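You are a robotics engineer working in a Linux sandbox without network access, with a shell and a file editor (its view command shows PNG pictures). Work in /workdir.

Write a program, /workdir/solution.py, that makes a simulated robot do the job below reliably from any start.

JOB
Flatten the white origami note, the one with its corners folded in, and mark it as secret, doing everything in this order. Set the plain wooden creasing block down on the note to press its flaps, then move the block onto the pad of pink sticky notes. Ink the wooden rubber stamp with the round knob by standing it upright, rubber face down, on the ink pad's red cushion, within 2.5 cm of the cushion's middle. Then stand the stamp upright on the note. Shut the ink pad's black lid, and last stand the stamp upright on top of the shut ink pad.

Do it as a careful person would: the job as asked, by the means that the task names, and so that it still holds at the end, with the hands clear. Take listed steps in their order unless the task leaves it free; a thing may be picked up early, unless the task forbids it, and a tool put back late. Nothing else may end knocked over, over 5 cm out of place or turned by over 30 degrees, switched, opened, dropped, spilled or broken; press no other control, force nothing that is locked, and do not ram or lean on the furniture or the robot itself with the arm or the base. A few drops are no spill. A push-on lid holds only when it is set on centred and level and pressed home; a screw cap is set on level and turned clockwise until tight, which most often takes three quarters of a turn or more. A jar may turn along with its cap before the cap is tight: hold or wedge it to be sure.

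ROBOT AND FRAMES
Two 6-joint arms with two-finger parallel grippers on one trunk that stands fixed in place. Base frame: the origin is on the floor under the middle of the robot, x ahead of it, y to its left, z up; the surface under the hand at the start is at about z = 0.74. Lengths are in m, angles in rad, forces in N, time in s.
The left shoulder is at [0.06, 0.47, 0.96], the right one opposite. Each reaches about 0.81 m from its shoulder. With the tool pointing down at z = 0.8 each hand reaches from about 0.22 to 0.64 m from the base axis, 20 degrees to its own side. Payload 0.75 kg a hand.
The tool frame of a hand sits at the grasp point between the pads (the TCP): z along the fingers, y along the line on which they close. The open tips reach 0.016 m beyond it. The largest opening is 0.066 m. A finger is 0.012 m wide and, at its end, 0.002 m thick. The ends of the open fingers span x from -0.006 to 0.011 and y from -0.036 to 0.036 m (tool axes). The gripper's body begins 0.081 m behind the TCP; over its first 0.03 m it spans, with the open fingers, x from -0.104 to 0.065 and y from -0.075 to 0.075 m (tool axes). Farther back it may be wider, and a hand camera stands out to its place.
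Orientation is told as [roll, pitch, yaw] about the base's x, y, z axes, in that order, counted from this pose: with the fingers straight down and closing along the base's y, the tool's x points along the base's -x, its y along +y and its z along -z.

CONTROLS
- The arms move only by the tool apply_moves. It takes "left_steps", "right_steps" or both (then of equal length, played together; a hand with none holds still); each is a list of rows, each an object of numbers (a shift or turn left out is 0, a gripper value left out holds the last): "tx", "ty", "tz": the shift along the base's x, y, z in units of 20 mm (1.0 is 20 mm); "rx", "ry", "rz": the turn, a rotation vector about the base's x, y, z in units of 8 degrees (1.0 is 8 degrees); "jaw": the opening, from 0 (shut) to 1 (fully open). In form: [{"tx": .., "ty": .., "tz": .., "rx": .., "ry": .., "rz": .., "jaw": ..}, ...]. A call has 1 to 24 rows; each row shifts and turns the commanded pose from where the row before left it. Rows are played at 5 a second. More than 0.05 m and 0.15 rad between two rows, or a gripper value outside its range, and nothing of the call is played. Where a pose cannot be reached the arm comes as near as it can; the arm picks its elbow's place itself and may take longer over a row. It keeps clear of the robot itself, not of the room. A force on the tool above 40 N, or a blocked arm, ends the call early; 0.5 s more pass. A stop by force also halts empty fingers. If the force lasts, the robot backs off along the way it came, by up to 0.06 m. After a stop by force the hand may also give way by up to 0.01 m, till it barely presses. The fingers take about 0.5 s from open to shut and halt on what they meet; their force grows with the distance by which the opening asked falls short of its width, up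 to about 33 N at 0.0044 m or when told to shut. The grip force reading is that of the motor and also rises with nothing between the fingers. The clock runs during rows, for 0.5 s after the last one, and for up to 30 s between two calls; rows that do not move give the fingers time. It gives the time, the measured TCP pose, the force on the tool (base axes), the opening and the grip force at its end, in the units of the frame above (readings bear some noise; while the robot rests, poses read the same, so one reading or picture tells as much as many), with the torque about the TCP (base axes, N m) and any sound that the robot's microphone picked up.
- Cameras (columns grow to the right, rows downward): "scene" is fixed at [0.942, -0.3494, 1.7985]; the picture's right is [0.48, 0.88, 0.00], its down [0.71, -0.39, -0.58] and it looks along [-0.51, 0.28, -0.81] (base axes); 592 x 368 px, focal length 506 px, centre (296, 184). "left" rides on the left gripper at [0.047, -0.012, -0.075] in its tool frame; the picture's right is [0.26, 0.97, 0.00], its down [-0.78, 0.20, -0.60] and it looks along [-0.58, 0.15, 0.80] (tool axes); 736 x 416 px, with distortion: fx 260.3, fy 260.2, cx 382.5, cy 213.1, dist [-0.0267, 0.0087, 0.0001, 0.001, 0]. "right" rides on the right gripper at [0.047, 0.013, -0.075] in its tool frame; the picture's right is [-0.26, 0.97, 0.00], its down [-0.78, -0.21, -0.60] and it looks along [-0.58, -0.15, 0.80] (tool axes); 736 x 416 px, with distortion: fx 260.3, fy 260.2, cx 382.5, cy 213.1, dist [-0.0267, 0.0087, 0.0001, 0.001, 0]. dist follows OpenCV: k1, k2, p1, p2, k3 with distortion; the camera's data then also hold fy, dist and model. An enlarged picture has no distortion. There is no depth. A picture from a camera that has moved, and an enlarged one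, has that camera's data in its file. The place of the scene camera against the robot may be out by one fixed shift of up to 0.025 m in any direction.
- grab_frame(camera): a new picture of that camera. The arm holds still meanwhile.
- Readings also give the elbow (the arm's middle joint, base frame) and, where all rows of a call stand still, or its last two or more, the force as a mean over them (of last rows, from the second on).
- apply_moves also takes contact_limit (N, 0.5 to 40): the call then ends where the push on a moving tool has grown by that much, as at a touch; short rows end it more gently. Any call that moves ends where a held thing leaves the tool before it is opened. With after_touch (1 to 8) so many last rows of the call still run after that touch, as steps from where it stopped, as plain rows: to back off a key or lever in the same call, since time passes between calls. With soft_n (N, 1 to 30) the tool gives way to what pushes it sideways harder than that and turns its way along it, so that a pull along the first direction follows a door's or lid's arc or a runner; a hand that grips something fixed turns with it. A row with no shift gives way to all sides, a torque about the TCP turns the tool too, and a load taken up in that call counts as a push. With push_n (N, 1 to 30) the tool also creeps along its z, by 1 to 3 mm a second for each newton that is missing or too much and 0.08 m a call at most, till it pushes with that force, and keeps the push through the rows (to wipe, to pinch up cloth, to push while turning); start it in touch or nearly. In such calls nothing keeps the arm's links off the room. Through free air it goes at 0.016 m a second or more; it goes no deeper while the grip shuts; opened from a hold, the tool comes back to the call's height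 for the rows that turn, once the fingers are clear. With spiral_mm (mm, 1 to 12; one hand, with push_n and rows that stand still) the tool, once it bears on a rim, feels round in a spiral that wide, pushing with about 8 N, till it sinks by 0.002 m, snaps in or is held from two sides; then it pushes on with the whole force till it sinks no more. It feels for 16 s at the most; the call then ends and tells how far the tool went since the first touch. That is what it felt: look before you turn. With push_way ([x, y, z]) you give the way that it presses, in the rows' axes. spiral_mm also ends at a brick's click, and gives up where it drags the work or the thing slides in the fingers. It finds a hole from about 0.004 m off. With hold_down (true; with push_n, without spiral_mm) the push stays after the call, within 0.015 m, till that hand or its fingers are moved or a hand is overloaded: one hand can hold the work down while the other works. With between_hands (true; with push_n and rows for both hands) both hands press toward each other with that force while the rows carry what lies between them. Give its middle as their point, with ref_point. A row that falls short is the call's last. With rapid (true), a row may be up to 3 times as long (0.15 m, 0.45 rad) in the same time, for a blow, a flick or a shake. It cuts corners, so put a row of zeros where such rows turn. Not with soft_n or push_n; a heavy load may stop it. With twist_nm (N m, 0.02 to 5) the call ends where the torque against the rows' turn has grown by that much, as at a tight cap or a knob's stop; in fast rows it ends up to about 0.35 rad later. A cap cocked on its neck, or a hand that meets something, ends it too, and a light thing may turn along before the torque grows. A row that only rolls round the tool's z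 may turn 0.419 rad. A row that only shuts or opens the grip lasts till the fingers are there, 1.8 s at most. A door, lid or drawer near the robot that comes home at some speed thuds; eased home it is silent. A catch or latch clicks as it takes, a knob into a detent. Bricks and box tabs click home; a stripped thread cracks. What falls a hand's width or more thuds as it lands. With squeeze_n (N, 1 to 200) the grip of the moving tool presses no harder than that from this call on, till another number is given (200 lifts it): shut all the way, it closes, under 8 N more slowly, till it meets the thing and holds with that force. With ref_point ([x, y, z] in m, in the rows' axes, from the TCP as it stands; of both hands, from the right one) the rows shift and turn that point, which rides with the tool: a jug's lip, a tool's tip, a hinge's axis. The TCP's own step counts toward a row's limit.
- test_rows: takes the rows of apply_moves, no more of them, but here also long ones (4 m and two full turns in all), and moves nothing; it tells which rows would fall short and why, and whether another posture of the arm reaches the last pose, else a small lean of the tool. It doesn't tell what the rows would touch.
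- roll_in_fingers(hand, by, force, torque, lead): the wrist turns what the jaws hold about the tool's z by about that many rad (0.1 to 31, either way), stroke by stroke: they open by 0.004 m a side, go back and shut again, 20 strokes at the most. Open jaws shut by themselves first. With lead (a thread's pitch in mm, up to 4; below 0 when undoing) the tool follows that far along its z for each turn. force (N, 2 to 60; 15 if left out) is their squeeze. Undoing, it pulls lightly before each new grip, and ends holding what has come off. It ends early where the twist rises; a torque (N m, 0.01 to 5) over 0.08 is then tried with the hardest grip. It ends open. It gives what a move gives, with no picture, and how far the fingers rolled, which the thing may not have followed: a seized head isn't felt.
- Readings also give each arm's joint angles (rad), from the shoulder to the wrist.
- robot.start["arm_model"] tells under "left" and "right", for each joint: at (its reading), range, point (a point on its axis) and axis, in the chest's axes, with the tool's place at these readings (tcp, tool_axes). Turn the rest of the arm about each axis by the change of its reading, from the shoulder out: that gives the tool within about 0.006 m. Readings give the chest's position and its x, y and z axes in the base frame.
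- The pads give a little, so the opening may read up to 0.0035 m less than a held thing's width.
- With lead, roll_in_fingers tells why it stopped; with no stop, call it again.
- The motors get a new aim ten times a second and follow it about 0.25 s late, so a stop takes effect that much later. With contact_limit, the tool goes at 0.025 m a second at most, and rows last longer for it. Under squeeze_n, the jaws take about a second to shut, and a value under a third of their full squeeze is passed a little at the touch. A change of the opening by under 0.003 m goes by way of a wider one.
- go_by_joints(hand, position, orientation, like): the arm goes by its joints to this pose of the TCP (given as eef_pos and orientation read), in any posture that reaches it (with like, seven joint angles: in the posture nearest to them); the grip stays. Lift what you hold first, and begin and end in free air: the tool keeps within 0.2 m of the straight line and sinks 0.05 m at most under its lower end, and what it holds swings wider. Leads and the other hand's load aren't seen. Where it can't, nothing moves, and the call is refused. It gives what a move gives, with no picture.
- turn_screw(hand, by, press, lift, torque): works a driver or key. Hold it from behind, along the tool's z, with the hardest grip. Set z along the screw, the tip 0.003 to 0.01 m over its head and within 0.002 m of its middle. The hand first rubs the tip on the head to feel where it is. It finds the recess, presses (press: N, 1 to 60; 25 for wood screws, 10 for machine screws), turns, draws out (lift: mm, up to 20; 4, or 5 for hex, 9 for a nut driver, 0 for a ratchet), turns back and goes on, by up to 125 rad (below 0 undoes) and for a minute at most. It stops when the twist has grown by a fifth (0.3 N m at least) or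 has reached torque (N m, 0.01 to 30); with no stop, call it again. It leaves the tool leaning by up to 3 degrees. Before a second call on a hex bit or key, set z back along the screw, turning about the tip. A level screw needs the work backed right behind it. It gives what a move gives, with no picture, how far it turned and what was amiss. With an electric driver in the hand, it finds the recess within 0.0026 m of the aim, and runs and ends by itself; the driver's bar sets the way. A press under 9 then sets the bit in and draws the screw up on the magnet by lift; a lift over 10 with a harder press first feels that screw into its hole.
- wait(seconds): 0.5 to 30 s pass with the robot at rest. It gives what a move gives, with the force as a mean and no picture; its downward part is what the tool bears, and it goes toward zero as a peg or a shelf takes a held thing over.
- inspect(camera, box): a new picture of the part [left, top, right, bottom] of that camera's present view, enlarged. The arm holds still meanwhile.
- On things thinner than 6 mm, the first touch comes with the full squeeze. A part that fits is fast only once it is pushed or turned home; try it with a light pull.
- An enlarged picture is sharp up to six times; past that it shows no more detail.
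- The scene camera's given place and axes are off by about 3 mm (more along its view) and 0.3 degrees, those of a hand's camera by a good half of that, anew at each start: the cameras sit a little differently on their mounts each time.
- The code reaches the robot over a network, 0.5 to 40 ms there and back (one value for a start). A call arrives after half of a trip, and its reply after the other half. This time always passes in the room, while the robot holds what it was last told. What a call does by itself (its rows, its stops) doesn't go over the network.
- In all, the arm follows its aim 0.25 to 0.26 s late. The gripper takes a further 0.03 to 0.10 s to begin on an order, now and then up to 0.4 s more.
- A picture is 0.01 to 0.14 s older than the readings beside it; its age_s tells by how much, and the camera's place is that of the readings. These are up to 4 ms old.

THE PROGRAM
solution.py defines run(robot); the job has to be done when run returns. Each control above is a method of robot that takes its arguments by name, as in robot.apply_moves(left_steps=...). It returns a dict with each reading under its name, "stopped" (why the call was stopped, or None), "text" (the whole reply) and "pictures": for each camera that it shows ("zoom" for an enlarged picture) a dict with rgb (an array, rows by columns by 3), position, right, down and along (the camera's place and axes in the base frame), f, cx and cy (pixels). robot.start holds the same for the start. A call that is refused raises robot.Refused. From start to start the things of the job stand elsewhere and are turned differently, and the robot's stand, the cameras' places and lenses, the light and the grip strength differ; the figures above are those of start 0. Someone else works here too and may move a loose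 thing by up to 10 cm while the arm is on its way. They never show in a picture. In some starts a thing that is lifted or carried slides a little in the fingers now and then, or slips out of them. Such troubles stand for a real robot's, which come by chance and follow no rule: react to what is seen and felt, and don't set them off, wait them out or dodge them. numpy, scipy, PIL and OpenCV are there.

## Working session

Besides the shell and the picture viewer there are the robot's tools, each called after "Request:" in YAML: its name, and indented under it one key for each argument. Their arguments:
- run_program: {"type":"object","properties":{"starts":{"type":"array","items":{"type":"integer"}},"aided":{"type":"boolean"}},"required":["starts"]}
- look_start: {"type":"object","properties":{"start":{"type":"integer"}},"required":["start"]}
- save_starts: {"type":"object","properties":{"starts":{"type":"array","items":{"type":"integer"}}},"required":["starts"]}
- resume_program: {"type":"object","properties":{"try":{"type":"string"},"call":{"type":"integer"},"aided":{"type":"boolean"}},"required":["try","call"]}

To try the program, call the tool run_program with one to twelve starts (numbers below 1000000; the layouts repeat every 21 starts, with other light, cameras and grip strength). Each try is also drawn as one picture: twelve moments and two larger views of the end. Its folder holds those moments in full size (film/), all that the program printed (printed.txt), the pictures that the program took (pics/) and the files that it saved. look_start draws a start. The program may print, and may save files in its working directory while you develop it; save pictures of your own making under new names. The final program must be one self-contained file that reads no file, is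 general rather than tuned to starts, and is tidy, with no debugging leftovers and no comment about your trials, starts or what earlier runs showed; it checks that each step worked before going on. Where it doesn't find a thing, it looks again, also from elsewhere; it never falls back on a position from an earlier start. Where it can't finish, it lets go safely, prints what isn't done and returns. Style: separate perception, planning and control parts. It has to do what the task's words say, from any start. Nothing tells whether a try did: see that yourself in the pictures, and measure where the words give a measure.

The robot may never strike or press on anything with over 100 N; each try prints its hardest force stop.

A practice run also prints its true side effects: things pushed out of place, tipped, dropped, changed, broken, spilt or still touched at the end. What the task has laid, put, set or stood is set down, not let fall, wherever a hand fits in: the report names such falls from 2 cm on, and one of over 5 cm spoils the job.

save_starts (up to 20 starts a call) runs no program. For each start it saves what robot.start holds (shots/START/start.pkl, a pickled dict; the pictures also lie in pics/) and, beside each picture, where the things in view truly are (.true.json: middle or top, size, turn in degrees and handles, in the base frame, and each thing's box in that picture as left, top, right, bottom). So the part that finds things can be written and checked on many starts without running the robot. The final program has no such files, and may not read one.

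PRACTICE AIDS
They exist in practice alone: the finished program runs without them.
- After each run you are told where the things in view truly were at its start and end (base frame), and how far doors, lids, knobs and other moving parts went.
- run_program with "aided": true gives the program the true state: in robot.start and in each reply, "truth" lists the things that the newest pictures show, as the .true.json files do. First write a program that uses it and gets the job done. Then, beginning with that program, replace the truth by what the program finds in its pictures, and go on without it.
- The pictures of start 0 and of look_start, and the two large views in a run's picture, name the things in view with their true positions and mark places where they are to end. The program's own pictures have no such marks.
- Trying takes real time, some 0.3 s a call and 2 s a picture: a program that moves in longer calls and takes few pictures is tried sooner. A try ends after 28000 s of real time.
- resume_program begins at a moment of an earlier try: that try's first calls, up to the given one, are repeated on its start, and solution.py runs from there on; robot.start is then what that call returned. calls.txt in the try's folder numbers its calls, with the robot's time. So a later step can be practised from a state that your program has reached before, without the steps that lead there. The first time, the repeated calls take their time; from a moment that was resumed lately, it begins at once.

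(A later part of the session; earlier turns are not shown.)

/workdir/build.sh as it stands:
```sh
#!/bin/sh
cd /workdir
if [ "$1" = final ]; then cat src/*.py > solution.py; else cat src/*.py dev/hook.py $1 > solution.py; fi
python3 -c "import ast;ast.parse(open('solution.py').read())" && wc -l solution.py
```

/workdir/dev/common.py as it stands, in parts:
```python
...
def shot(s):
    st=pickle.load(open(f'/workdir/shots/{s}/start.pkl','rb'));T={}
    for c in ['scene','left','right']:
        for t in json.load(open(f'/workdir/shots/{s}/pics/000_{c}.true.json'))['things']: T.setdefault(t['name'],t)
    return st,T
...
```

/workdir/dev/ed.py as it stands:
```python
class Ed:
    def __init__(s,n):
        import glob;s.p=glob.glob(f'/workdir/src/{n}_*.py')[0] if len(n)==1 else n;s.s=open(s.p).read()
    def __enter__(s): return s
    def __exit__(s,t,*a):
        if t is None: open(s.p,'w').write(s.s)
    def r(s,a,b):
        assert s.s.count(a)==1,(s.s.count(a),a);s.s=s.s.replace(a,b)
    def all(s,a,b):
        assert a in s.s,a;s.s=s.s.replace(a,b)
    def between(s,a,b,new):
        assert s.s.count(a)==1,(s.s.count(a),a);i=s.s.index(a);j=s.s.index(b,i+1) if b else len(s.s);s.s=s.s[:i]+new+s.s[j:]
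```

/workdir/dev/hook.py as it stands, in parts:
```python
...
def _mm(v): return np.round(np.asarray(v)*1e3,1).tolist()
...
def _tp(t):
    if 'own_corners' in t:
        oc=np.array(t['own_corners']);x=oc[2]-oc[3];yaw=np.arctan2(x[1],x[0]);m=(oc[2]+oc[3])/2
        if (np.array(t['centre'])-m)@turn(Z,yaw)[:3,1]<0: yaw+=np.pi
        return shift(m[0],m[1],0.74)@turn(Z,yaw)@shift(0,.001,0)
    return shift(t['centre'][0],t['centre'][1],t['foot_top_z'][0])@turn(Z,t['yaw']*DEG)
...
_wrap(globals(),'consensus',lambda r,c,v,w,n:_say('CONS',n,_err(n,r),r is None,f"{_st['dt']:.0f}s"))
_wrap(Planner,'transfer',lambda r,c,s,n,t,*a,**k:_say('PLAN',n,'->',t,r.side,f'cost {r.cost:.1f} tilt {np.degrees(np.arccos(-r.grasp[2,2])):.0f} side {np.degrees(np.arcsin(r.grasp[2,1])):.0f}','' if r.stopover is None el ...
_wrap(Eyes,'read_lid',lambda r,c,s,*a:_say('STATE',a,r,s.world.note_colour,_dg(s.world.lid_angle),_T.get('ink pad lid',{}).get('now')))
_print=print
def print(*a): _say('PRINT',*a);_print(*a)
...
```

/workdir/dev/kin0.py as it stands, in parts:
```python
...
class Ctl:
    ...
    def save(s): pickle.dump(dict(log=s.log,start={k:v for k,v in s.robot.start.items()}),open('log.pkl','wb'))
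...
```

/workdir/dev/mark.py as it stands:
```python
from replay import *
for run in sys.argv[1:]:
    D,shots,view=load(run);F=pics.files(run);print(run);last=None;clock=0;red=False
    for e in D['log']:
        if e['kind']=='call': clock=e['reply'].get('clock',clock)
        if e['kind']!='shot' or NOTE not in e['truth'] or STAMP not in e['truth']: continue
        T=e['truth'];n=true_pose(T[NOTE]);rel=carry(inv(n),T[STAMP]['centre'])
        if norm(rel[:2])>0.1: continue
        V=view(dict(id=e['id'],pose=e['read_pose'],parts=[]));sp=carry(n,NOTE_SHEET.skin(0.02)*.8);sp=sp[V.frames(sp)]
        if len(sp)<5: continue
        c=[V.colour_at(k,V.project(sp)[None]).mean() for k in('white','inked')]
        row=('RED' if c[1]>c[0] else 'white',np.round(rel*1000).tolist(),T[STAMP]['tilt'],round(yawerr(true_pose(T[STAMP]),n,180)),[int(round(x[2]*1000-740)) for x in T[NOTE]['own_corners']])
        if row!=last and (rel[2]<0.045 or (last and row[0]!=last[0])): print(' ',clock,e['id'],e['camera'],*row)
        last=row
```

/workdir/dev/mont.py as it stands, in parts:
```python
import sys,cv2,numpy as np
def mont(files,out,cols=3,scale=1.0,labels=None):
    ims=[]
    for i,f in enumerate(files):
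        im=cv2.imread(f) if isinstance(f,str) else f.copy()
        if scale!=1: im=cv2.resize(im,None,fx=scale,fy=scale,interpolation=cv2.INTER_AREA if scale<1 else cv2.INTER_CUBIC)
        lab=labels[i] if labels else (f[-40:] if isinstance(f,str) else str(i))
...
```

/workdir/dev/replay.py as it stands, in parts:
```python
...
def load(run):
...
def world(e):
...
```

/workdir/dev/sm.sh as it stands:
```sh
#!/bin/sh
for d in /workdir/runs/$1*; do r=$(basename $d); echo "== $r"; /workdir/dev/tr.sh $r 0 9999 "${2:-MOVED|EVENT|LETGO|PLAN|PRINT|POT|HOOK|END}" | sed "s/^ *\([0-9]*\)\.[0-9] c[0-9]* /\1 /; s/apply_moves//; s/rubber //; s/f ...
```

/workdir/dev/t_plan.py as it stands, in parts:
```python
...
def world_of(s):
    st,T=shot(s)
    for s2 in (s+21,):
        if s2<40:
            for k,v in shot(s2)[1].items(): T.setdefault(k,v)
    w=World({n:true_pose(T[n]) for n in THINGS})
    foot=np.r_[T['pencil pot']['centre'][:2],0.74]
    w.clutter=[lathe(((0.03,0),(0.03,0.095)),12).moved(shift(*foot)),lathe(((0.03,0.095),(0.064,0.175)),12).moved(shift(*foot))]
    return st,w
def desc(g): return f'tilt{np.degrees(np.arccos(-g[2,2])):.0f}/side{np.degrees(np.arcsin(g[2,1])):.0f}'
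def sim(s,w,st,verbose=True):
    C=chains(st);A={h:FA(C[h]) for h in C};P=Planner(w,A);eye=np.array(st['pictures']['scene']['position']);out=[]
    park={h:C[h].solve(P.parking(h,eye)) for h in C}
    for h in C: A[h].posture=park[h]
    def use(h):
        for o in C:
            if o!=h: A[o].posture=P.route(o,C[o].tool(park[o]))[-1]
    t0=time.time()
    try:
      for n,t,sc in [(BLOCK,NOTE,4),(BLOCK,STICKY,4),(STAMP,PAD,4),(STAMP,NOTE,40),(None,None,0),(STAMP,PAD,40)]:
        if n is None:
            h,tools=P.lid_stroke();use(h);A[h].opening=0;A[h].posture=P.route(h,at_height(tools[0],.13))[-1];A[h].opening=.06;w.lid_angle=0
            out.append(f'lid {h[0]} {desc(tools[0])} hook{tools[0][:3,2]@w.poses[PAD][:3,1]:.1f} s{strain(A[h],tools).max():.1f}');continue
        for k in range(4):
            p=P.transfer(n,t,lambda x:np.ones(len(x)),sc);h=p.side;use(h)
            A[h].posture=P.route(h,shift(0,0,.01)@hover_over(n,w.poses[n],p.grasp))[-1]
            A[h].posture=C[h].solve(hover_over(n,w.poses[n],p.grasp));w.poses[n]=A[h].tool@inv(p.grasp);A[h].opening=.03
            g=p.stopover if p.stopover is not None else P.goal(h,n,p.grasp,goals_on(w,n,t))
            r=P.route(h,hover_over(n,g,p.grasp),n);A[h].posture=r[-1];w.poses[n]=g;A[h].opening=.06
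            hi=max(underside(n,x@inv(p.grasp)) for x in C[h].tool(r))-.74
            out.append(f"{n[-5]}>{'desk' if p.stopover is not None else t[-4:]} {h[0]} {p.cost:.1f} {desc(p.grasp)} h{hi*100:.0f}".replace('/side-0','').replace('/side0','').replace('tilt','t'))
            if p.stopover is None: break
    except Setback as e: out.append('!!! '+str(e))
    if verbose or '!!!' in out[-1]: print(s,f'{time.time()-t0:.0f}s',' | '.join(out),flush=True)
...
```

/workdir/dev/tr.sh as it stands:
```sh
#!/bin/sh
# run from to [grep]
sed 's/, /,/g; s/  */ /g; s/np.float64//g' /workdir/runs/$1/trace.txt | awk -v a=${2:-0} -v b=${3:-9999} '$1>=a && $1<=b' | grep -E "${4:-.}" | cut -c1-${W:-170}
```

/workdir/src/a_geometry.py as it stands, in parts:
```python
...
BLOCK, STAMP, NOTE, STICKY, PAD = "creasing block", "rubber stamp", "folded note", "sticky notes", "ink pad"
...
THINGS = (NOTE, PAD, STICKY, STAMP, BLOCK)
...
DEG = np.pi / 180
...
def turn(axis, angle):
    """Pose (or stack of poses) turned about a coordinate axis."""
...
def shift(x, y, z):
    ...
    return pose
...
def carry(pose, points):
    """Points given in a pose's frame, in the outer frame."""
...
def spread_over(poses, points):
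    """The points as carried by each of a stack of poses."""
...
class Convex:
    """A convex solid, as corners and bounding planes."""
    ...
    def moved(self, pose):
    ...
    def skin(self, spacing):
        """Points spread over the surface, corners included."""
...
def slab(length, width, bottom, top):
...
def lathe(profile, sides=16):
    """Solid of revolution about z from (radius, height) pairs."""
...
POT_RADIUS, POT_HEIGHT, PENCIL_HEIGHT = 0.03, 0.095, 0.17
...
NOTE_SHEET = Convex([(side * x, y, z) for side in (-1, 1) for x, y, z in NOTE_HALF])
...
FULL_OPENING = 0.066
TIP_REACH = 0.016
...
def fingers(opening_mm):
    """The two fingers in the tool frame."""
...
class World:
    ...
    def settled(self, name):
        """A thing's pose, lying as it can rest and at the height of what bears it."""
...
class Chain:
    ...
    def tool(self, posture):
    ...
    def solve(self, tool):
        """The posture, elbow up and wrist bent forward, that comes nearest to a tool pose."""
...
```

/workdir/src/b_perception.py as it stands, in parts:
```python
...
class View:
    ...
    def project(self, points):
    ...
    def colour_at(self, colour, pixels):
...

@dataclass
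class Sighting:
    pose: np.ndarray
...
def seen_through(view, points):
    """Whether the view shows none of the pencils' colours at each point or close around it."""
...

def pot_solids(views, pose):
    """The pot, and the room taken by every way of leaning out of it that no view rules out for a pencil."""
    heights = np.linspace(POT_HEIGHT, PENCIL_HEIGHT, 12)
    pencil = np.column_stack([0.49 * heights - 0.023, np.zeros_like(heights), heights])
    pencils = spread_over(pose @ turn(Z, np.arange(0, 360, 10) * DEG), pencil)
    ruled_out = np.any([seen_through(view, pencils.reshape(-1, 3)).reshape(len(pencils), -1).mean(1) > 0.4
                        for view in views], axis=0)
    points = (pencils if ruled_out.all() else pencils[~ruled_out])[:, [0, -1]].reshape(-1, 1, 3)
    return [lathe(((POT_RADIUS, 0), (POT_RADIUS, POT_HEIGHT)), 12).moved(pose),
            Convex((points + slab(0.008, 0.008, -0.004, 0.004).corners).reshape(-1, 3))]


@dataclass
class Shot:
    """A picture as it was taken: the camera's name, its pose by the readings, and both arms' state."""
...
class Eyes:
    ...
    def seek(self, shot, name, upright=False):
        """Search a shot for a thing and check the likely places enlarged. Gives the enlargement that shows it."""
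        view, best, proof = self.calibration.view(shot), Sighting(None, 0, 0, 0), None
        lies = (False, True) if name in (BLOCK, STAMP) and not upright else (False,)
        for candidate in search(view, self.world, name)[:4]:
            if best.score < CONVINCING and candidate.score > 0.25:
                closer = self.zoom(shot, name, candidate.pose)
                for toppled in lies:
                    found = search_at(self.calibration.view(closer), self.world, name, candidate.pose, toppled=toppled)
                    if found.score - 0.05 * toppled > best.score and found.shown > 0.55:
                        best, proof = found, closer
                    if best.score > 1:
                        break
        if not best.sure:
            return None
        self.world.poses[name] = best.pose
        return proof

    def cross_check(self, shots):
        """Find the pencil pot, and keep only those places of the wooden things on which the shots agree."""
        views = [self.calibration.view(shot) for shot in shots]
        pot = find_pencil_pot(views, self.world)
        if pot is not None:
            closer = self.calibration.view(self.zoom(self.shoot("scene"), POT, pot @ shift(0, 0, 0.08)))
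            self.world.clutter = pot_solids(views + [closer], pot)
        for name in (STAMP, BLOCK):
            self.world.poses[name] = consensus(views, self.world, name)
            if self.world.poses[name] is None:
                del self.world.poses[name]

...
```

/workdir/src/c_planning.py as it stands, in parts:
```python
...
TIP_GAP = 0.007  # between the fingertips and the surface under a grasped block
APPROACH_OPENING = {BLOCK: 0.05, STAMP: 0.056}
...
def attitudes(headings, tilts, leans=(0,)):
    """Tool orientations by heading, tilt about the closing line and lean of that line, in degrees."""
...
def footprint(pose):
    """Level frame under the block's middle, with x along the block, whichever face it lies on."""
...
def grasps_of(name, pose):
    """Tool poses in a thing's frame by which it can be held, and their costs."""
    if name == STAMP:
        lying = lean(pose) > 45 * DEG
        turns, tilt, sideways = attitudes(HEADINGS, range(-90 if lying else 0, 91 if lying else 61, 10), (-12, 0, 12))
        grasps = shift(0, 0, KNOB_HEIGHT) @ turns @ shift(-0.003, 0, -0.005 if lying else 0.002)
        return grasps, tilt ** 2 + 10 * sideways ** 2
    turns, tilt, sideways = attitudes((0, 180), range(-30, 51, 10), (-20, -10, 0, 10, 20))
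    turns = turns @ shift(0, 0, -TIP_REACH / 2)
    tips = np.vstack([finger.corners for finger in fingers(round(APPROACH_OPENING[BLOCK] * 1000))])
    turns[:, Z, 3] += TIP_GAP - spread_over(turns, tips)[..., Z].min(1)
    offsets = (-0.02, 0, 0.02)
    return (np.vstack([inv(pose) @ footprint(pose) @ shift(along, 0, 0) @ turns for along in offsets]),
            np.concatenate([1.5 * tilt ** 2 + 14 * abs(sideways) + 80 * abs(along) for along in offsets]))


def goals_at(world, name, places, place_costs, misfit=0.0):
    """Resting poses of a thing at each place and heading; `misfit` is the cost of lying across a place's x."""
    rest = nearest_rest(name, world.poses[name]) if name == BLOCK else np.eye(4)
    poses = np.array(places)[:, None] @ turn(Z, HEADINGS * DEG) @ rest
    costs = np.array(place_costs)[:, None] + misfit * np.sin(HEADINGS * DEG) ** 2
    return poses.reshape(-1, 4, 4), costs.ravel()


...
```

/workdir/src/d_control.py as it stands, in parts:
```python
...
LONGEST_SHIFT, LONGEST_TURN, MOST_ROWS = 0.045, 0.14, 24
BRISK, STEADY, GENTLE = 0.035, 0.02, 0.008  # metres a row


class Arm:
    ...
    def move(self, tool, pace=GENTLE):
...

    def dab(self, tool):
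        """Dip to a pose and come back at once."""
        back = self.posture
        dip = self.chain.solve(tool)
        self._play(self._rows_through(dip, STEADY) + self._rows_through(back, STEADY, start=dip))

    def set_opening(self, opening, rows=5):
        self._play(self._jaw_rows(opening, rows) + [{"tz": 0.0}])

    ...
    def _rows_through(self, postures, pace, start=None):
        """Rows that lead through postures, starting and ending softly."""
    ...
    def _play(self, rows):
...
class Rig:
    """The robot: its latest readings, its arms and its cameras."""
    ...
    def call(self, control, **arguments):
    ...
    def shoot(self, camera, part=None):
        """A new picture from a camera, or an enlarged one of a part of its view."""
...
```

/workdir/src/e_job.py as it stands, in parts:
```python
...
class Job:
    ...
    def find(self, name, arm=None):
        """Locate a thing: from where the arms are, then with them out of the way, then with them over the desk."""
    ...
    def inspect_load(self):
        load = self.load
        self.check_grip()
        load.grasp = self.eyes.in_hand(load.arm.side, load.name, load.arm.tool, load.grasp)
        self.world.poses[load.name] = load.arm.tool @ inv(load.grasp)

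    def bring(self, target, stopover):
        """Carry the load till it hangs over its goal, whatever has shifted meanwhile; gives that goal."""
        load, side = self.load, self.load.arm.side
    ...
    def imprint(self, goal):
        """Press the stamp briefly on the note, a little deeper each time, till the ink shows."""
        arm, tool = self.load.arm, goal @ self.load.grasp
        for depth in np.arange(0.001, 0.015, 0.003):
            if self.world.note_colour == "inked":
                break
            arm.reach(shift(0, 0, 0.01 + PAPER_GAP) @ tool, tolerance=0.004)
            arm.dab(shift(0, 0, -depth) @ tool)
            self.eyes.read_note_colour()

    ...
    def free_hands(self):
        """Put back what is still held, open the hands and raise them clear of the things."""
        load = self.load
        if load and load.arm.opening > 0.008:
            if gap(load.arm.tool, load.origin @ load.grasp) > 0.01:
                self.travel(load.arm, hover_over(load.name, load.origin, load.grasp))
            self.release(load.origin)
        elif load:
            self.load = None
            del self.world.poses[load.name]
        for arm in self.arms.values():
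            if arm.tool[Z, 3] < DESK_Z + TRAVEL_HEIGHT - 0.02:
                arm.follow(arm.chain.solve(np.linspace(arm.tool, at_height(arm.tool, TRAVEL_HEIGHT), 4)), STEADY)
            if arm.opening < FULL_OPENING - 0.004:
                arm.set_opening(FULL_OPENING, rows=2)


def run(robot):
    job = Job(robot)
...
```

View /workdir/dev/v/m1.png

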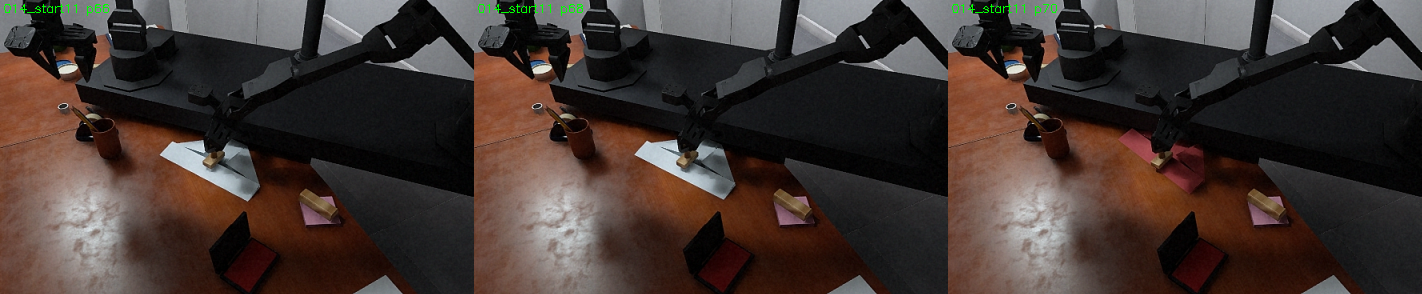

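```bash
cd /workdir/dev; for r in $(ls ../runs | grep -E '^0(0[5-9]|1[0-3])'); do python3 mark.py $r 2>/dev/null | cut -c1-90 | awk 'NR<=5' | tr '\n' '|' | sed 's/  */ /g; s/\.0//g'; echo; done; python3 - <<'E'
from common import *
st,T=shot(0)
for k in (NOTE,): print(T[k])
print(list(T))
E
```

```text
005_start0| 82.2 21 right white [-4, -94, 37] 0 -31 [15, 15, 11, 11]| 97.3 31 right white [-4, -94, 37] 0 -31 [16, 16, 11, 11]| 113 34 right white [9, -66, 37] 0 0 [0, 0, 11, 11]| 134.1 45 right white [9, -69, 37] 0 -1 [16, 15, 11, 11]|
005_start5| 213.9 68 right RED [-7, 7, 37] 0 -30 [21, 21, 5, 4]| 308.3 138 scene RED [-0, 8, 37] 0 -23 [21, 20, 5, 4]| 348.6 157 scene RED [-19, 23, 37] 0 -22 [21, 1, 11, 11]| 419.2 199 scene RED [-2, 26, 37] 0 -19 [21, 2, 11, 11]|
006_start0|
006_start3|
006_start4|
007_start2|
008_start0|
008_start3|
008_start6| 220.4 63 left RED [-26, 59, 37] 0 -65 [21, 47, 13, 11]|
009_start6| 213.7 59 left RED [-22, 23, 37] 0 -83 [21, 33, 4, 4]|
010_start4|
010_start7|
011_start0| 184.8 58 left white [2, -7, 37] 0 89 [21, 20, 6, 6]| 236.5 84 left white [1, -9, 37] 0 -88 [21, 20, 6, 6]| 254.1 91 right RED [1, -32, 80] 1 -84 [21, 20, 12, 11]| 309.5 115 left RED [5, -3, 37] 0 89 [21, 20, 6, 5]|
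011_start3| 212 75 right white [5, -15, 38] 0 89 [21, 20, 7, 6]| 284.7 104 scene white [36, -90, 15] 89 57 [21, 20, 11, 11]| 324 124 right white [1, -7, 37] 0 -89 [21, 20, 6, 6]| 378.5 148 left white [2, -1, 37] 0 89 [21, 20, 6, 5]|
011_start6| 201.5 61 left white [1, -5, 37] 0 -90 [21, 20, 6, 6]| 210.3 68 left RED [0, -4, 70] 4 89 [21, 20, 11, 11]| 259 90 left RED [4, -7, 37] 0 89 [21, 20, 6, 5]|
012_start0| 190.1 63 right white [-0, 12, 37] 0 90 [21, 20, 5, 4]| 255.8 88 left white [1, 10, 37] 0 -89 [21, 20, 5, 4]| 311.2 110 left white [1, 10, 37] 0 90 [21, 20, 5, 5]| 321.2 117 left RED [4, -20, 84] 1 -88 [21, 20, 11, 11]|
012_start4|
013_start0| 207.2 74 scene RED [0, -5, 55] 0 -89 [21, 20, 12, 11]| 215.4 75 left RED [2, -4, 37] 0 90 [21, 20, 6, 6]|
013_start1|
013_start4|
{'name': 'folded note', 'centre': [0.319, -0.135, 0.744], 'corners': [[0.343, -0.285, 0.741], [0.413, -0.015, 0.741], [0.36, -0.001, 0.74], [0.213, -0.141, 0.741]], 'top_z': 0.761, 'own_corners': [[0.331, -0.103, 0.761], [0.314, -0.169, 0.76], [0.292, -0.272, 0.752], [0.362, -0.002, 0.751]], 'lies_open': 0.58, 'box': [190, 186, 308, 254]}
['creasing block', 'folded note', 'sticky notes', 'rubber stamp', 'ink pad', 'ink pad lid', 'pencil', 'colored pencil', 'pencil pot', 'eraser', 'tape spool', 'tape roll', 'tape dispenser', 'pen cap', 'letter sheet']
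```

```bash
cd /workdir/dev; ls -t x_*.py; cat $(ls -t x_*.py | head -1); grep -n " CAL " ../runs/014_start11/trace.txt | cut -c1-220; sed -n '141,145p' ../runs/014_start11/calls.txt | cut -c1-100
```

```text
x_creep.py
x_knob.py
x_note.py
def _exp(self):
    name=STAMP
    plan=self.planner.transfer(name,NOTE,self.eyes.bare_desk,40);arm=self.arms[plan.side]
    self.pick(arm,name,plan.grasp);self.inspect_load();load=self.load
    for rep in range(2):
      for x,y,h in [(0,0.004,90),(0,0.036,90),(0,0.02,0),(0,-0.02,0),(0,0.004,0),(0,0.05,90)]:
        self.rig.shoot('scene')
        n=_tp(_T[NOTE]);self.world.poses[NOTE]=n
        goals=np.array([n@shift(x,y,0.001)@turn(Z,(h+k)*DEG) for k in (0,180)])
        goal=self.planner.goal(arm.side,name,load.grasp,(goals,np.zeros(2)))
        if goal is None: continue
        self.travel(arm,hover_over(name,goal,load.grasp));self.inspect_load();self.rig.shoot('scene')
        err=self.world.poses[name][:3,3]-_tp(_T[name])[:3,3]
        goal=shift(err[0],err[1],0)@goal@turn(Y,rep*3*DEG)@turn(X,rep*3*DEG)
        arm.reach(hover_over(name,goal,load.grasp),tolerance=0.004)
        arm.lower_till_borne(goal@load.grasp)
        rel=_mm(carry(inv(n),_T[name]['centre']));tl=_T[name]['tilt']
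        arm.follow(arm.chain.solve(hover_over(name,goal,load.grasp)),GENTLE)
        _say('RESULT',rep,(x,y,h),'at',rel,'tilt',tl,'note moved',_mm((inv(n)@_tp(_T[NOTE]))[:2,3]))
Job.steps=lambda self:[('s',self.survey),('x',partial(_exp,self))]
18:  33.8 c24 p15 CAL [0.83 0.79] {'left': [0.4, -0.6, 0.0, -1.9, -1.8, 3.7], 'right': [-1.2, -0.3, 0.1, 0.9, 0.8, 0.4]} [-3.3, -8.2, -0.1, 2.8, 0.4, 1.8] 7s ['err [2.4, -2.6, -0.0] yaw -1 lean 0/None', 'err [4.5, -4.1, 
141 204.3 s grab_frame
142 204.3 s inspect
143 205.8 s apply_moves
144 207.3 s apply_moves
145 208.7 s apply_moves
```

```bash
cd /workdir; grep -h RESULT runs/*/trace.txt | sed 's/^.*RESULT //; s/, /,/g' | tr '\n' '|'; ls runs | tr '\n' ' '; grep -l RESULT runs/*/trace.txt
```

```text
0 (0,0.004,90) at [0.9,3.4,38.0] tilt 1 note moved [33.8,70.9]|0 (0,0.036,90) at [0.3,33.4,38.0] tilt 2 note moved [3.6,-28.5]|0 (0,0.02,0) at [0.0,19.6,37.0] tilt 0 note moved [-26.0,-2.7]|0 (0,-0.02,0) at [1.6,-20.7,37.0] tilt 1 note moved [-40.9,-26.5]|1 (0,0.004,90) at [5.0,3.1,38.0] tilt 4 note moved [26.0,-16.7]|1 (0,0.036,90) at [2.3,38.2,37.0] tilt 4 note moved [17.3,5.1]|1 (0,0.02,0) at [4.7,20.1,38.0] tilt 4 note moved [8.9,-16.8]|1 (0,-0.02,0) at [1.9,-21.5,38.0] tilt 4 note moved [21.8,-22.4]|1 (0,0.004,0) at [1.5,1.2,38.0] tilt 5 note moved [0.9,-9.6]|1 (0,0.05,90) at [2.1,52.6,37.0] tilt 3 note moved [16.6,5.5]|0 (0,0.004,90) at [4.1,5.2,37.0] tilt 0 note moved [20.3,26.8]|0 (0,0.036,90) at [0.8,37.1,37.0] tilt 1 note moved [-3.2,-23.8]|0 (0,0.02,0) at [1.2,16.7,37.0] tilt 1 note moved [-39.7,16.9]|0 (0,-0.02,0) at [0.2,-21.7,37.0] tilt 1 note moved [-33.6,-23.5]|0 (0,0.004,0) at [-2.2,3.6,38.0] tilt 3 note moved [-11.1,-12.7]|0 (0,0.05,90) at [-1.3,50.5,38.0] tilt 2 note moved [-4.1,-32.3]|1 (0,0.004,90) at [0.6,5.3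,37.0] tilt 2 note moved [4.4,-19.6]|1 (0,0.036,90) at [0.1,38.1,38.0] tilt 3 note moved [3.7,11.3]|1 (0,0.02,0) at [3.9,17.4,37.0] tilt 3 note moved [13.8,-6.9]|1 (0,-0.02,0) at [3.6,-22.7,38.0] tilt 3 note moved [0.0,3.9]|1 (0,0.004,0) at [2.6,-0.2,38.0] tilt 3 note moved [18.2,1.5]|003_start7 004_start14 004_start15 004_start20 004_start5 005_start0 005_start5 006_start0 006_start3 006_start4 007_start2 008_start0 008_start3 008_start6 009_start6 010_start4 010_start7 011_start0 011_start3 011_start6 012_start0 012_start4 013_start0 013_start1 013_start4 014_start1 014_start11 014_start4 014_start8 runs/010_start4/trace.txt
runs/010_start7/trace.txt
```

```bash
cd /workdir; cat > dev/x_dab.py <<'E'
def _ladder(robot,side,trials):
    rig=Rig(robot);arm=rig.arms[side]
    def look():
        v=rig.shoot('scene').view;n=_tp(_T[NOTE]);sp=carry(n,NOTE_SHEET.skin(0.02)*.8)
        c=[v.colour_at(k,v.project(sp)[None]).mean() for k in('white','inked')];return n,c[1]>c[0]
    n,red=look()
    for label,calls in trials:
        zs=[]
        for rows in calls:
            r=rig.call('apply_moves',**{side+'_steps':[{'tz':z/20} for z in rows]});zs.append((round(arm.tool[2,3]*1e3-740),r[side+'_contact_force'][2],r['stopped']))
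        m,red=look();_print(label,zs,'moved',_mm((inv(n)@m)[:2,3]),'RED' if red else '');n=m
        if red: break
E
cat dev/x_dab.py > /tmp/x.py; cat >> /tmp/x.py <<'E'
def run(robot): _ladder(robot,'left',[('up',[[20]])]+[(f'fast{d}',[[-(30+d),30+d]]) for d in (4,7,10,13,16,19)])
E
./build.sh /tmp/x.py
```

```text
1859 solution.py
```

Request:
resume_program:
  try: "014_start11"
  call: 144
  aided: true

```text
start 11: the program ran to its end; ended at 211 s after 9 calls; force stops 0; side effects: stamp is still touched; picture: runs/015_start11/film.png
truly, at the start (base frame, m): creasing block middle [0.342, -0.338, 0.752], turned -61.0 degrees; folded note middle [0.248, -0.135, 0.744], its own corners [[0.261, -0.103, 0.761], [0.244, -0.169, 0.76], [0.221, -0.272, 0.752], [0.291, -0.002, 0.751]], 58% lying open; sticky notes middle [0.31, 0.154, 0.745], turned -66.0 degrees; rubber stamp middle [0.549, -0.24, 0.777], turned -135.0 degrees; ink pad middle [0.499, 0.047, 0.746], turned 164.0 degrees; ink pad lid middle [0.485, -0.001, 0.784], turned to 100.1 degrees (shut 0.0, open 178.0); pencil middle [0.331, -0.417, 0.827], turned -134.0 degrees; colored pencil middle [0.326, -0.422, 0.826], turned -135.0 degrees; colored pencil middle [0.32, -0.428, 0.827], turned -136.0 degrees; pencil pot middle [0.313, -0.409, 0.788], turned -135.0 degrees; eraser middle [0.283, -0.443, 0.749], turned -79.0 degrees; tape spool middle [0.263, -0.491, 0.784], turned -65.0 degrees; tape roll middle [0.261, -0.487, 0.783], turned -65.0 degrees; tape dispenser middle [0.262, -0.49, 0.768], turned -65.0 degrees; letter sheet middle [0.597, 0.286, 0.74], its own corners [[0.566, 0.46, 0.74], [0.421, 0.3, 0.74], [0.629, 0.113, 0.74], [0.773, 0.273, 0.74]], 100%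 lying open; pen cap middle [0.215, -0.486, 0.745], turned 157.0 degrees
truly, at the end (base frame, m): creasing block middle [0.308, 0.144, 0.762], turned -113.0 degrees; folded note middle [0.258, -0.139, 0.743], its own corners [[0.269, -0.106, 0.761], [0.257, -0.173, 0.76], [0.242, -0.278, 0.746], [0.29, -0.003, 0.747]], 58% lying open; sticky notes middle [0.317, 0.149, 0.745], turned -66.0 degrees; rubber stamp middle [0.251, -0.125, 0.781], turned -14.0 degrees; ink pad middle [0.498, 0.048, 0.746], turned 164.0 degrees; ink pad lid middle [0.484, -0.001, 0.784], turned to 100.2 degrees (shut 0.0, open 178.0); pencil middle [0.331, -0.417, 0.827], turned -134.0 degrees; colored pencil middle [0.32, -0.428, 0.827], turned -136.0 degrees; colored pencil middle [0.326, -0.422, 0.826], turned -135.0 degrees; pencil pot middle [0.313, -0.409, 0.788], turned -135.0 degrees; tape spool middle [0.263, -0.491, 0.784], turned -65.0 degrees; tape roll middle [0.261, -0.487, 0.783], turned -65.0 degrees; eraser middle [0.283, -0.443, 0.749], turned -79.0 degrees; tape dispenser middle [0.262, -0.49, 0.768], turned -65.0 degrees; black pen middle [0.192, -0.54, 0.745], turned 157.0 degrees; used-up tape core middle [0.202, -0.654, 0.749], turned -135.0 degrees
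truly, parts that move: ink pad lid turns from 0 (shut) to 178 (open) degrees: 100.1 at the start, 100.1 to 100.2 on the way, 100.2 at the end; crayon case lid turns from 0 (shut) to 115 (open) degrees: -0 at the start, -0 to -0 on the way, -0 at the end; hole punch lever turns from 0 (shut) to 27 (open) degrees: -0 at the start, -0 to -0 on the way, -0 at the end; embosser lever turns from 0 (shut) to 18 (open) degrees: -0 at the start, -0 to -0 on the way, -0 at the end
up [(55, -4.4, None)] moved [-0.0, 0.0] 
fast4 [(51, -5.3, None)] moved [0.5, 0.1] 
fast7 [(47, -8.7, None)] moved [-0.1, 0.5] 
fast10 [(49, -9.4, None)] moved [-1.4, -9.1] RED
```

```bash
cd /workdir; cat dev/x_dab.py > /tmp/x.py; cat >> /tmp/x.py <<'E'
def run(robot): _ladder(robot,'left',[('d7',[[-7]])]+[(f'slow{7+d}',[[-1]]) for d in range(1,16)])
E
./build.sh /tmp/x.py
```

```text
1859 solution.py
```

Request:
resume_program:
  try: "014_start11"
  call: 144
  aided: true

```text
start 11: the program ran to its end; ended at 211 s after 9 calls; force stops 0; side effects: note was pushed out of place; stamp is still touched; picture: runs/016_start11/film.png
truly, at the start (base frame, m): creasing block middle [0.342, -0.338, 0.752], turned -61.0 degrees; folded note middle [0.248, -0.135, 0.744], its own corners [[0.261, -0.103, 0.761], [0.244, -0.169, 0.76], [0.221, -0.272, 0.752], [0.291, -0.002, 0.751]], 58% lying open; sticky notes middle [0.31, 0.154, 0.745], turned -66.0 degrees; rubber stamp middle [0.549, -0.24, 0.777], turned -135.0 degrees; ink pad middle [0.499, 0.047, 0.746], turned 164.0 degrees; ink pad lid middle [0.485, -0.001, 0.784], turned to 100.1 degrees (shut 0.0, open 178.0); pencil middle [0.331, -0.417, 0.827], turned -134.0 degrees; colored pencil middle [0.326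, -0.422, 0.826], turned -135.0 degrees; colored pencil middle [0.32, -0.428, 0.827], turned -136.0 degrees; pencil pot middle [0.313, -0.409, 0.788], turned -135.0 degrees; eraser middle [0.283, -0.443, 0.749], turned -79.0 degrees; tape spool middle [0.263, -0.491, 0.784], turned -65.0 degrees; tape roll middle [0.261, -0.487, 0.783], turned -65.0 degrees; tape dispenser middle [0.262, -0.49, 0.768], turned -65.0 degrees; letter sheet middle [0.597, 0.286, 0.74], its own corners [[0.566, 0.46, 0.74], [0.421, 0.3, 0.74], [0.629, 0.113, 0.74], [0.773, 0.273, 0.74]], 100% lying open; pen cap middle [0.215, -0.486, 0.745], turned 157.0 degrees
truly, at the end (base frame, m): creasing block middle [0.308, 0.144, 0.762], turned -113.0 degrees; folded note middle [0.244, -0.13, 0.743], its own corners [[0.257, -0.098, 0.761], [0.241, -0.164, 0.76], [0.22, -0.268, 0.746], [0.284, 0.004, 0.746]], 58% lying open; sticky notes middle [0.317, 0.149, 0.745], turned -66.0 degrees; rubber stamp middle [0.256, -0.134, 0.777], turned -13.0 degrees; ink pad middle [0.498, 0.048, 0.746], turned 164.0 degrees; ink pad lid middle [0.484, -0.001, 0.784], turned to 100.2 degrees (shut 0.0, open 178.0); pencil middle [0.331, -0.417, 0.827], turned -134.0 degrees; colored pencil middle [0.32, -0.428, 0.827], turned -136.0 degrees; colored pencil middle [0.326, -0.422, 0.826], turned -135.0 degrees; pencil pot middle [0.313, -0.409, 0.788], turned -135.0 degrees; tape spool middle [0.263, -0.491, 0.784], turned -65.0 degrees; tape roll middle [0.261, -0.487, 0.783], turned -65.0 degrees; eraser middle [0.283, -0.443, 0.749], turned -79.0 degrees; tape dispenser middle [0.262, -0.49, 0.768], turned -65.0 degrees; black pen middle [0.192, -0.54, 0.745], turned 157.0 degrees; used-up tape core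 middle [0.202, -0.654, 0.749], turned -135.0 degrees
truly, parts that move: ink pad lid turns from 0 (shut) to 178 (open) degrees: 100.1 at the start, 100.1 to 100.2 on the way, 100.2 at the end
d7 [(50, 5.5, None)] moved [0.5, 0.1] 
slow8 [(50, 5.1, None)] moved [-0.1, 0.5] 
slow9 [(48, 4.0, None)] moved [-0.1, 0.5] 
slow10 [(47, 4.4, None)] moved [3.6, 6.1] RED
```

```bash
cd /workdir; ls runs/016_start11 runs/016_start11/film; python3 - <<'E'
from PIL import Image
im=Image.open('/workdir/runs/016_start11/film.png');print(im.size)
w,h=im.size;im.crop((0,int(h*0.55),w,h)).resize((int(w*.7),int(h*.45*.7))).save('/workdir/dev/v/m1.png')
E
```

```text
runs/016_start11:
calls.txt
film
film.png
pics
printed.txt
solution.py

runs/016_start11/film:
00_206s.png
01_207s.png
02_207s.png
03_208s.png
04_208s.png
05_209s.png
06_209s.png
07_210s.png
08_210s.png
09_211s.png
10_211s.png
11_211s.png
(1280, 1000)
```

View /workdir/dev/v/m1.png

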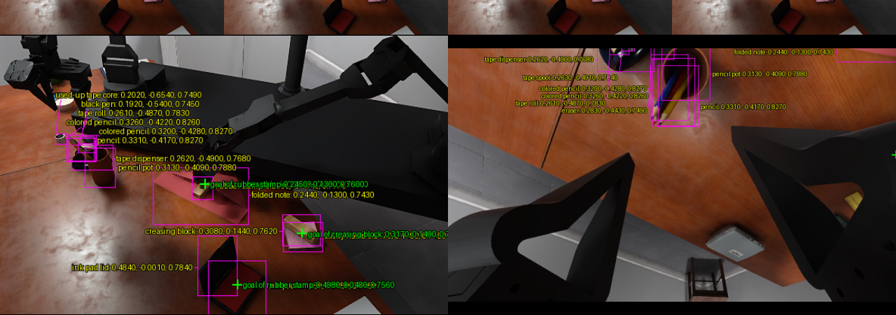

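```bash
cd /workdir; PYTHONPATH=dev python3 - <<'E'
from ed import Ed
with Ed('b') as e:
    e.between('def pot_solids','@dataclass\nclass Shot','''def pot_solids(views, pose):
    """The pot, and the room taken by every way of leaning out of it that no view rules out for a pencil."""
    heights = np.append(np.linspace(POT_HEIGHT, PENCIL_HEIGHT - 0.03, 8), PENCIL_HEIGHT)
    pencil = np.column_stack([0.49 * heights - 0.023, np.zeros_like(heights), heights])
    pencils = spread_over(pose @ turn(Z, np.arange(0, 360, 10) * DEG), pencil)
    painted = pencils[:, :-1].reshape(-1, 3)
    possible = np.all([seen_through(view, painted).reshape(len(pencils), -1).mean(1) < 0.6 for view in views], axis=0)
    possible |= np.roll(possible, 1) | np.roll(possible, -1) | ~possible.any()
    ends = pencils[possible][:, [0, -1]].reshape(-1, 1, 3)
    return [lathe(((POT_RADIUS, 0), (POT_RADIUS, POT_HEIGHT)), 12).moved(pose),
            Convex((ends + slab(0.008, 0.008, -0.004, 0.004).corners).reshape(-1, 3))]


''')
    e.r("best.score and found.shown > 0.55:","best.score and (found.shown > 0.55 or found.score > 0.95):")
    e.r('''"""Find the pencil pot, and keep only those places of the wooden things on which the shots agree."""''',
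        '''"""Find the pencil pot and what is still missing; the wooden things, easily mistaken, need two witnesses."""''')
    e.r('''            self.world.clutter = pot_solids(views + [closer], pot)
        for name in (STAMP, BLOCK):
''','''            self.world.clutter = pot_solids(views + [closer], pot)
        for name in [name for name in THINGS if name in (STAMP, BLOCK) or name not in self.world.poses]:
''')
with Ed('c') as e:
    e.between("    turns, tilt, sideways = attitudes((0, 180)","def goals_at",'''    turns, tilt, sideways = attitudes((0, 180), range(-40, 41, 10), (-10, 0, 10))
    turns = turns @ shift(0, 0, -TIP_REACH / 2)
    tips = np.vstack([finger.corners for finger in fingers(round(APPROACH_OPENING[BLOCK] * 1000))])
    turns[:, Z, 3] += TIP_GAP - 0.017 * abs(sideways) - spread_over(turns, tips)[..., Z].min(1)
    offsets = (-0.029, -0.016, 0, 0.016, 0.029)
    return (np.vstack([inv(pose) @ footprint(pose) @ shift(along, 0, 0) @ turns for along in offsets]),
            np.concatenate([1.5 * tilt ** 2 + 14 * abs(sideways) + 80 * abs(along) for along in offsets]))


''')
with Ed('d') as e:
    e.between("    def dab(","    def set_opening",'''    def dab(self, tool):
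        """Dip to a pose, stay there for a moment and come back."""
        back, dip = self.posture, self.chain.solve(tool)
        self._play(self._rows_through(dip, STEADY) + 2 * [STILL] + self._rows_through(back, STEADY, start=dip))

''')
    e.r('''[{"tz": 0.0}])''','''[STILL])''')
    e.r('''  # metres a row
''','''  # metres a row
STILL = {"tz": 0.0}
''')
with Ed('e') as e:
    e.r("np.arange(0.001, 0.015, 0.003)","np.arange(0.001, 0.012, 0.002)")
    e.r('''        load = self.load
        if load and load.arm.opening > 0.008:
''','''        load = self.load
        lost = load and load.arm.opening < 0.008
        if lost:
            self.load, self.world.poses[load.name] = None, load.arm.tool @ inv(load.grasp)
            self.world.poses[load.name] = self.world.settled(load.name)
        elif load:
''')
    e.r('''        elif load:
            self.load = None
            del self.world.poses[load.name]
''','')
    e.r('''                arm.set_opening(FULL_OPENING, rows=2)
''','''                arm.set_opening(FULL_OPENING, rows=2)
        if lost:
            self.find(load.name, load.arm)
''')
E
sed -i 's/ side {np.degrees(np.arcsin(r.grasp\[2,1\])):.0f}/ side {np.degrees(np.arcsin(r.grasp[2,1])):.0f} x{(r.grasp@[0,0,.008,1])[0]*1e3*(n==BLOCK):.0f}/' dev/hook.py
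sed -i 's/s\/ side -\*0 \/\/;/s\/ side -*0\/\/; s\/ x-*0 \/\/;/' dev/sm.sh
cd dev; python3 - <<'E'
from ed import Ed
with Ed('/workdir/dev/t_plan.py') as e:
    e.r("lathe(((0.03,0.095),(0.064,0.175)),12).moved(shift(*foot))]","Convex([foot+[r*np.cos(a),r*np.sin(a),z] for a in np.radians(T['pencil pot']['yaw']+90+np.arange(-50,51,10)) for r,z in((.02,.095),(.028,.095),(.056,.174),(.066,.17))])]")
    e.r('''{desc(p.grasp)} h{''','''{desc(p.grasp)}{f" x{(p.grasp@[0,0,.008,1])[0]*1e3:.0f}" if n==BLOCK else ""} h{'''.replace('"',"'"))
E
python3 --version; (python3 t_plan.py 1 6 8 & python3 t_plan.py 11 13 14; wait) 2>&1 | cut -c1-260; cd ..; dev/tr.sh 014_start11 228 241 | cut -c1-120
```

```text
Python 3.13.15
1 5s b>note r 3.0 t30 x16 h4 | b>otes l 0.8 t30 x0 h4 | s> pad r 0.7 t30 h4 | s>note r 0.8 t30 h4 | lid l tilt50/side0 hook-0.2 s1.0 | s> pad r 0.8 t30 h4
11 6s b>note r 1.7 t30 x0 h4 | b>otes l 1.6 t30 x0 h4 | s> pad r 3.1 t40 h11 | s>note l 1.1 t30 h4 | lid l tilt30/side0 hook0.1 s0.8 | s> pad l 0.9 t30 h4
6 4s b>note r 1.9 t30 x-0 h4 | b>otes l 0.8 t30 x0 h4 | s> pad l 4.3 t50 h4 | s>note l 3.8 t50 h6 | lid l tilt40/side0 hook0.0 s1.3 | s> pad l 1.4 t40 h4
13 5s b>note r 2.3 t10 x-16 h4 | b>otes l 1.6 t30 x0 h4 | s> pad r 1.2 t30 h4 | s>note r 1.5 t32/side-12 h4 | lid l tilt30/side0 hook0.0 s0.1 | s> pad l 1.2 t40 h4
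8 5s b>note r 3.9 t22/side-10 x0 h4 | b>otes r 0.2 t0 x0 h4 | s> pad l 0.9 t20 h4 | s>note l 4.1 t41/side12 h4 | lid l tilt0/side0 hook0.0 s0.0 | s> pad l 2.0 t40 h4
14 5s b>note r 0.2 t20 x0 h4 | b>otes l 0.8 t30 x-0 h4 | s> pad r 5.2 t51/side12 h4 | s>note l 0.7 t30 h4 | lid l tilt30/side0 hook0.3 s1.4 | s> pad l 0.5 t30 h4
 228.6 c170 p79 jaw l 0.002 -> 2.0 0.1 drift [2.0,0.8,-0.1]
 229.7 c171 p79 mv l by [4.7,-2.4,-0.8] miss [0.1,1.4,0.6] 0.2 z 120.6 F [-19.1,26.5,0.3] op 2.0
 231.1 c172 p79 mv l by [-0.1,-1.4,-47.4] miss [0.1,1.2,1.3] 0.4 z 74.5 F [1.4,-0.8,4.7] op 2.0
 235.6 c173 p79 mv l by [32.8,117.7,-28.0] miss [-1.4,-3.3,-1.6] 0.4 z 45.0 F [3.9,-5.2,5.8] op 2.0
 236.6 c174 p79 mv l by [2.2,6.4,-2.0] miss [-0.2,-0.6,1.2] 0.2 z 44.1 F [16.8,-16.3,-8.4] op 2.0
 237.5 c175 p79 EVENT [('heard','thud')] None
 237.5 c175 p79 mv l by [0.0,-0.0,-6.0] miss [0.1,0.7,2.1] 0.3 z 40.3 F [-2.9,4.4,7.0] op 2.0
 238.4 c176 p79 mv l by [-0.0,-0.0,-3.0] miss [1.1,-0.8,2.8] 0.5 z 40.0 F [-7.1,5.1,11.1] op 2.0
 239.4 c177 p79 mv l by [0.0,0.0,-3.0] miss [0.5,-0.4,2.5] 0.2 z 39.6 F [-7.7,7.0,11.3] op 2.0
 240.3 c178 p79 mv l by [0.0,0.0,-3.0] miss [1.0,-1.0,3.3] 0.5 z 39.9 F [-2.1,1.0,12.0] op 2.0
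```

```bash
cd /workdir; PYTHONPATH=dev python3 - <<'E'
from ed import Ed
with Ed('d') as e:
    e.r("self.move(shift(0, 0, -2 * step) @ self.tool)","self.move(shift(0, 0, -2 * step) @ self.tool, step / 2)")
E
sed -i 's/MOVED|EVENT|LETGO|PLAN|PRINT|POT|HOOK|END/MOVED|EVENT|LETGO|DAB|PLAN|PRINT|HOOK|END/; s/| cut -c1-90/| grep -vE "MOVED (block|stamp) .-?[0-4]\\.0,-?[0-4]\\.0," | sed "s\/\\.0\\b\/\/g" | cut -c1-90/' dev/sm.sh; ./build.sh; dev/sm.sh 014_start4
```

```text
1850 solution.py
== 014_start4
44 p20 block -> note right 0.2 tilt 0 |68 p27 LETGO  [(4.7,4)]|76 p31 block -> sticky right 0.7 tilt 30 |118 p42 stamp -> pad right 2.2 tilt 32 side 12 |158 p51 stamp -> note left 1 tilt 23 side 12 |189 p58 DAB  [(-1.7,0)]|191 p59 DAB  [(-4.3,0)]|194 p60 DAB  [(-6.8,0)]|195 p61 LETGO  [(2.1,0)]|217 p68 thud|224 p72 stamp -> pad left 0.5 tilt 20 |234 p75 MOVED note [9,-0.5] |258 p88 END cpu 33|
```

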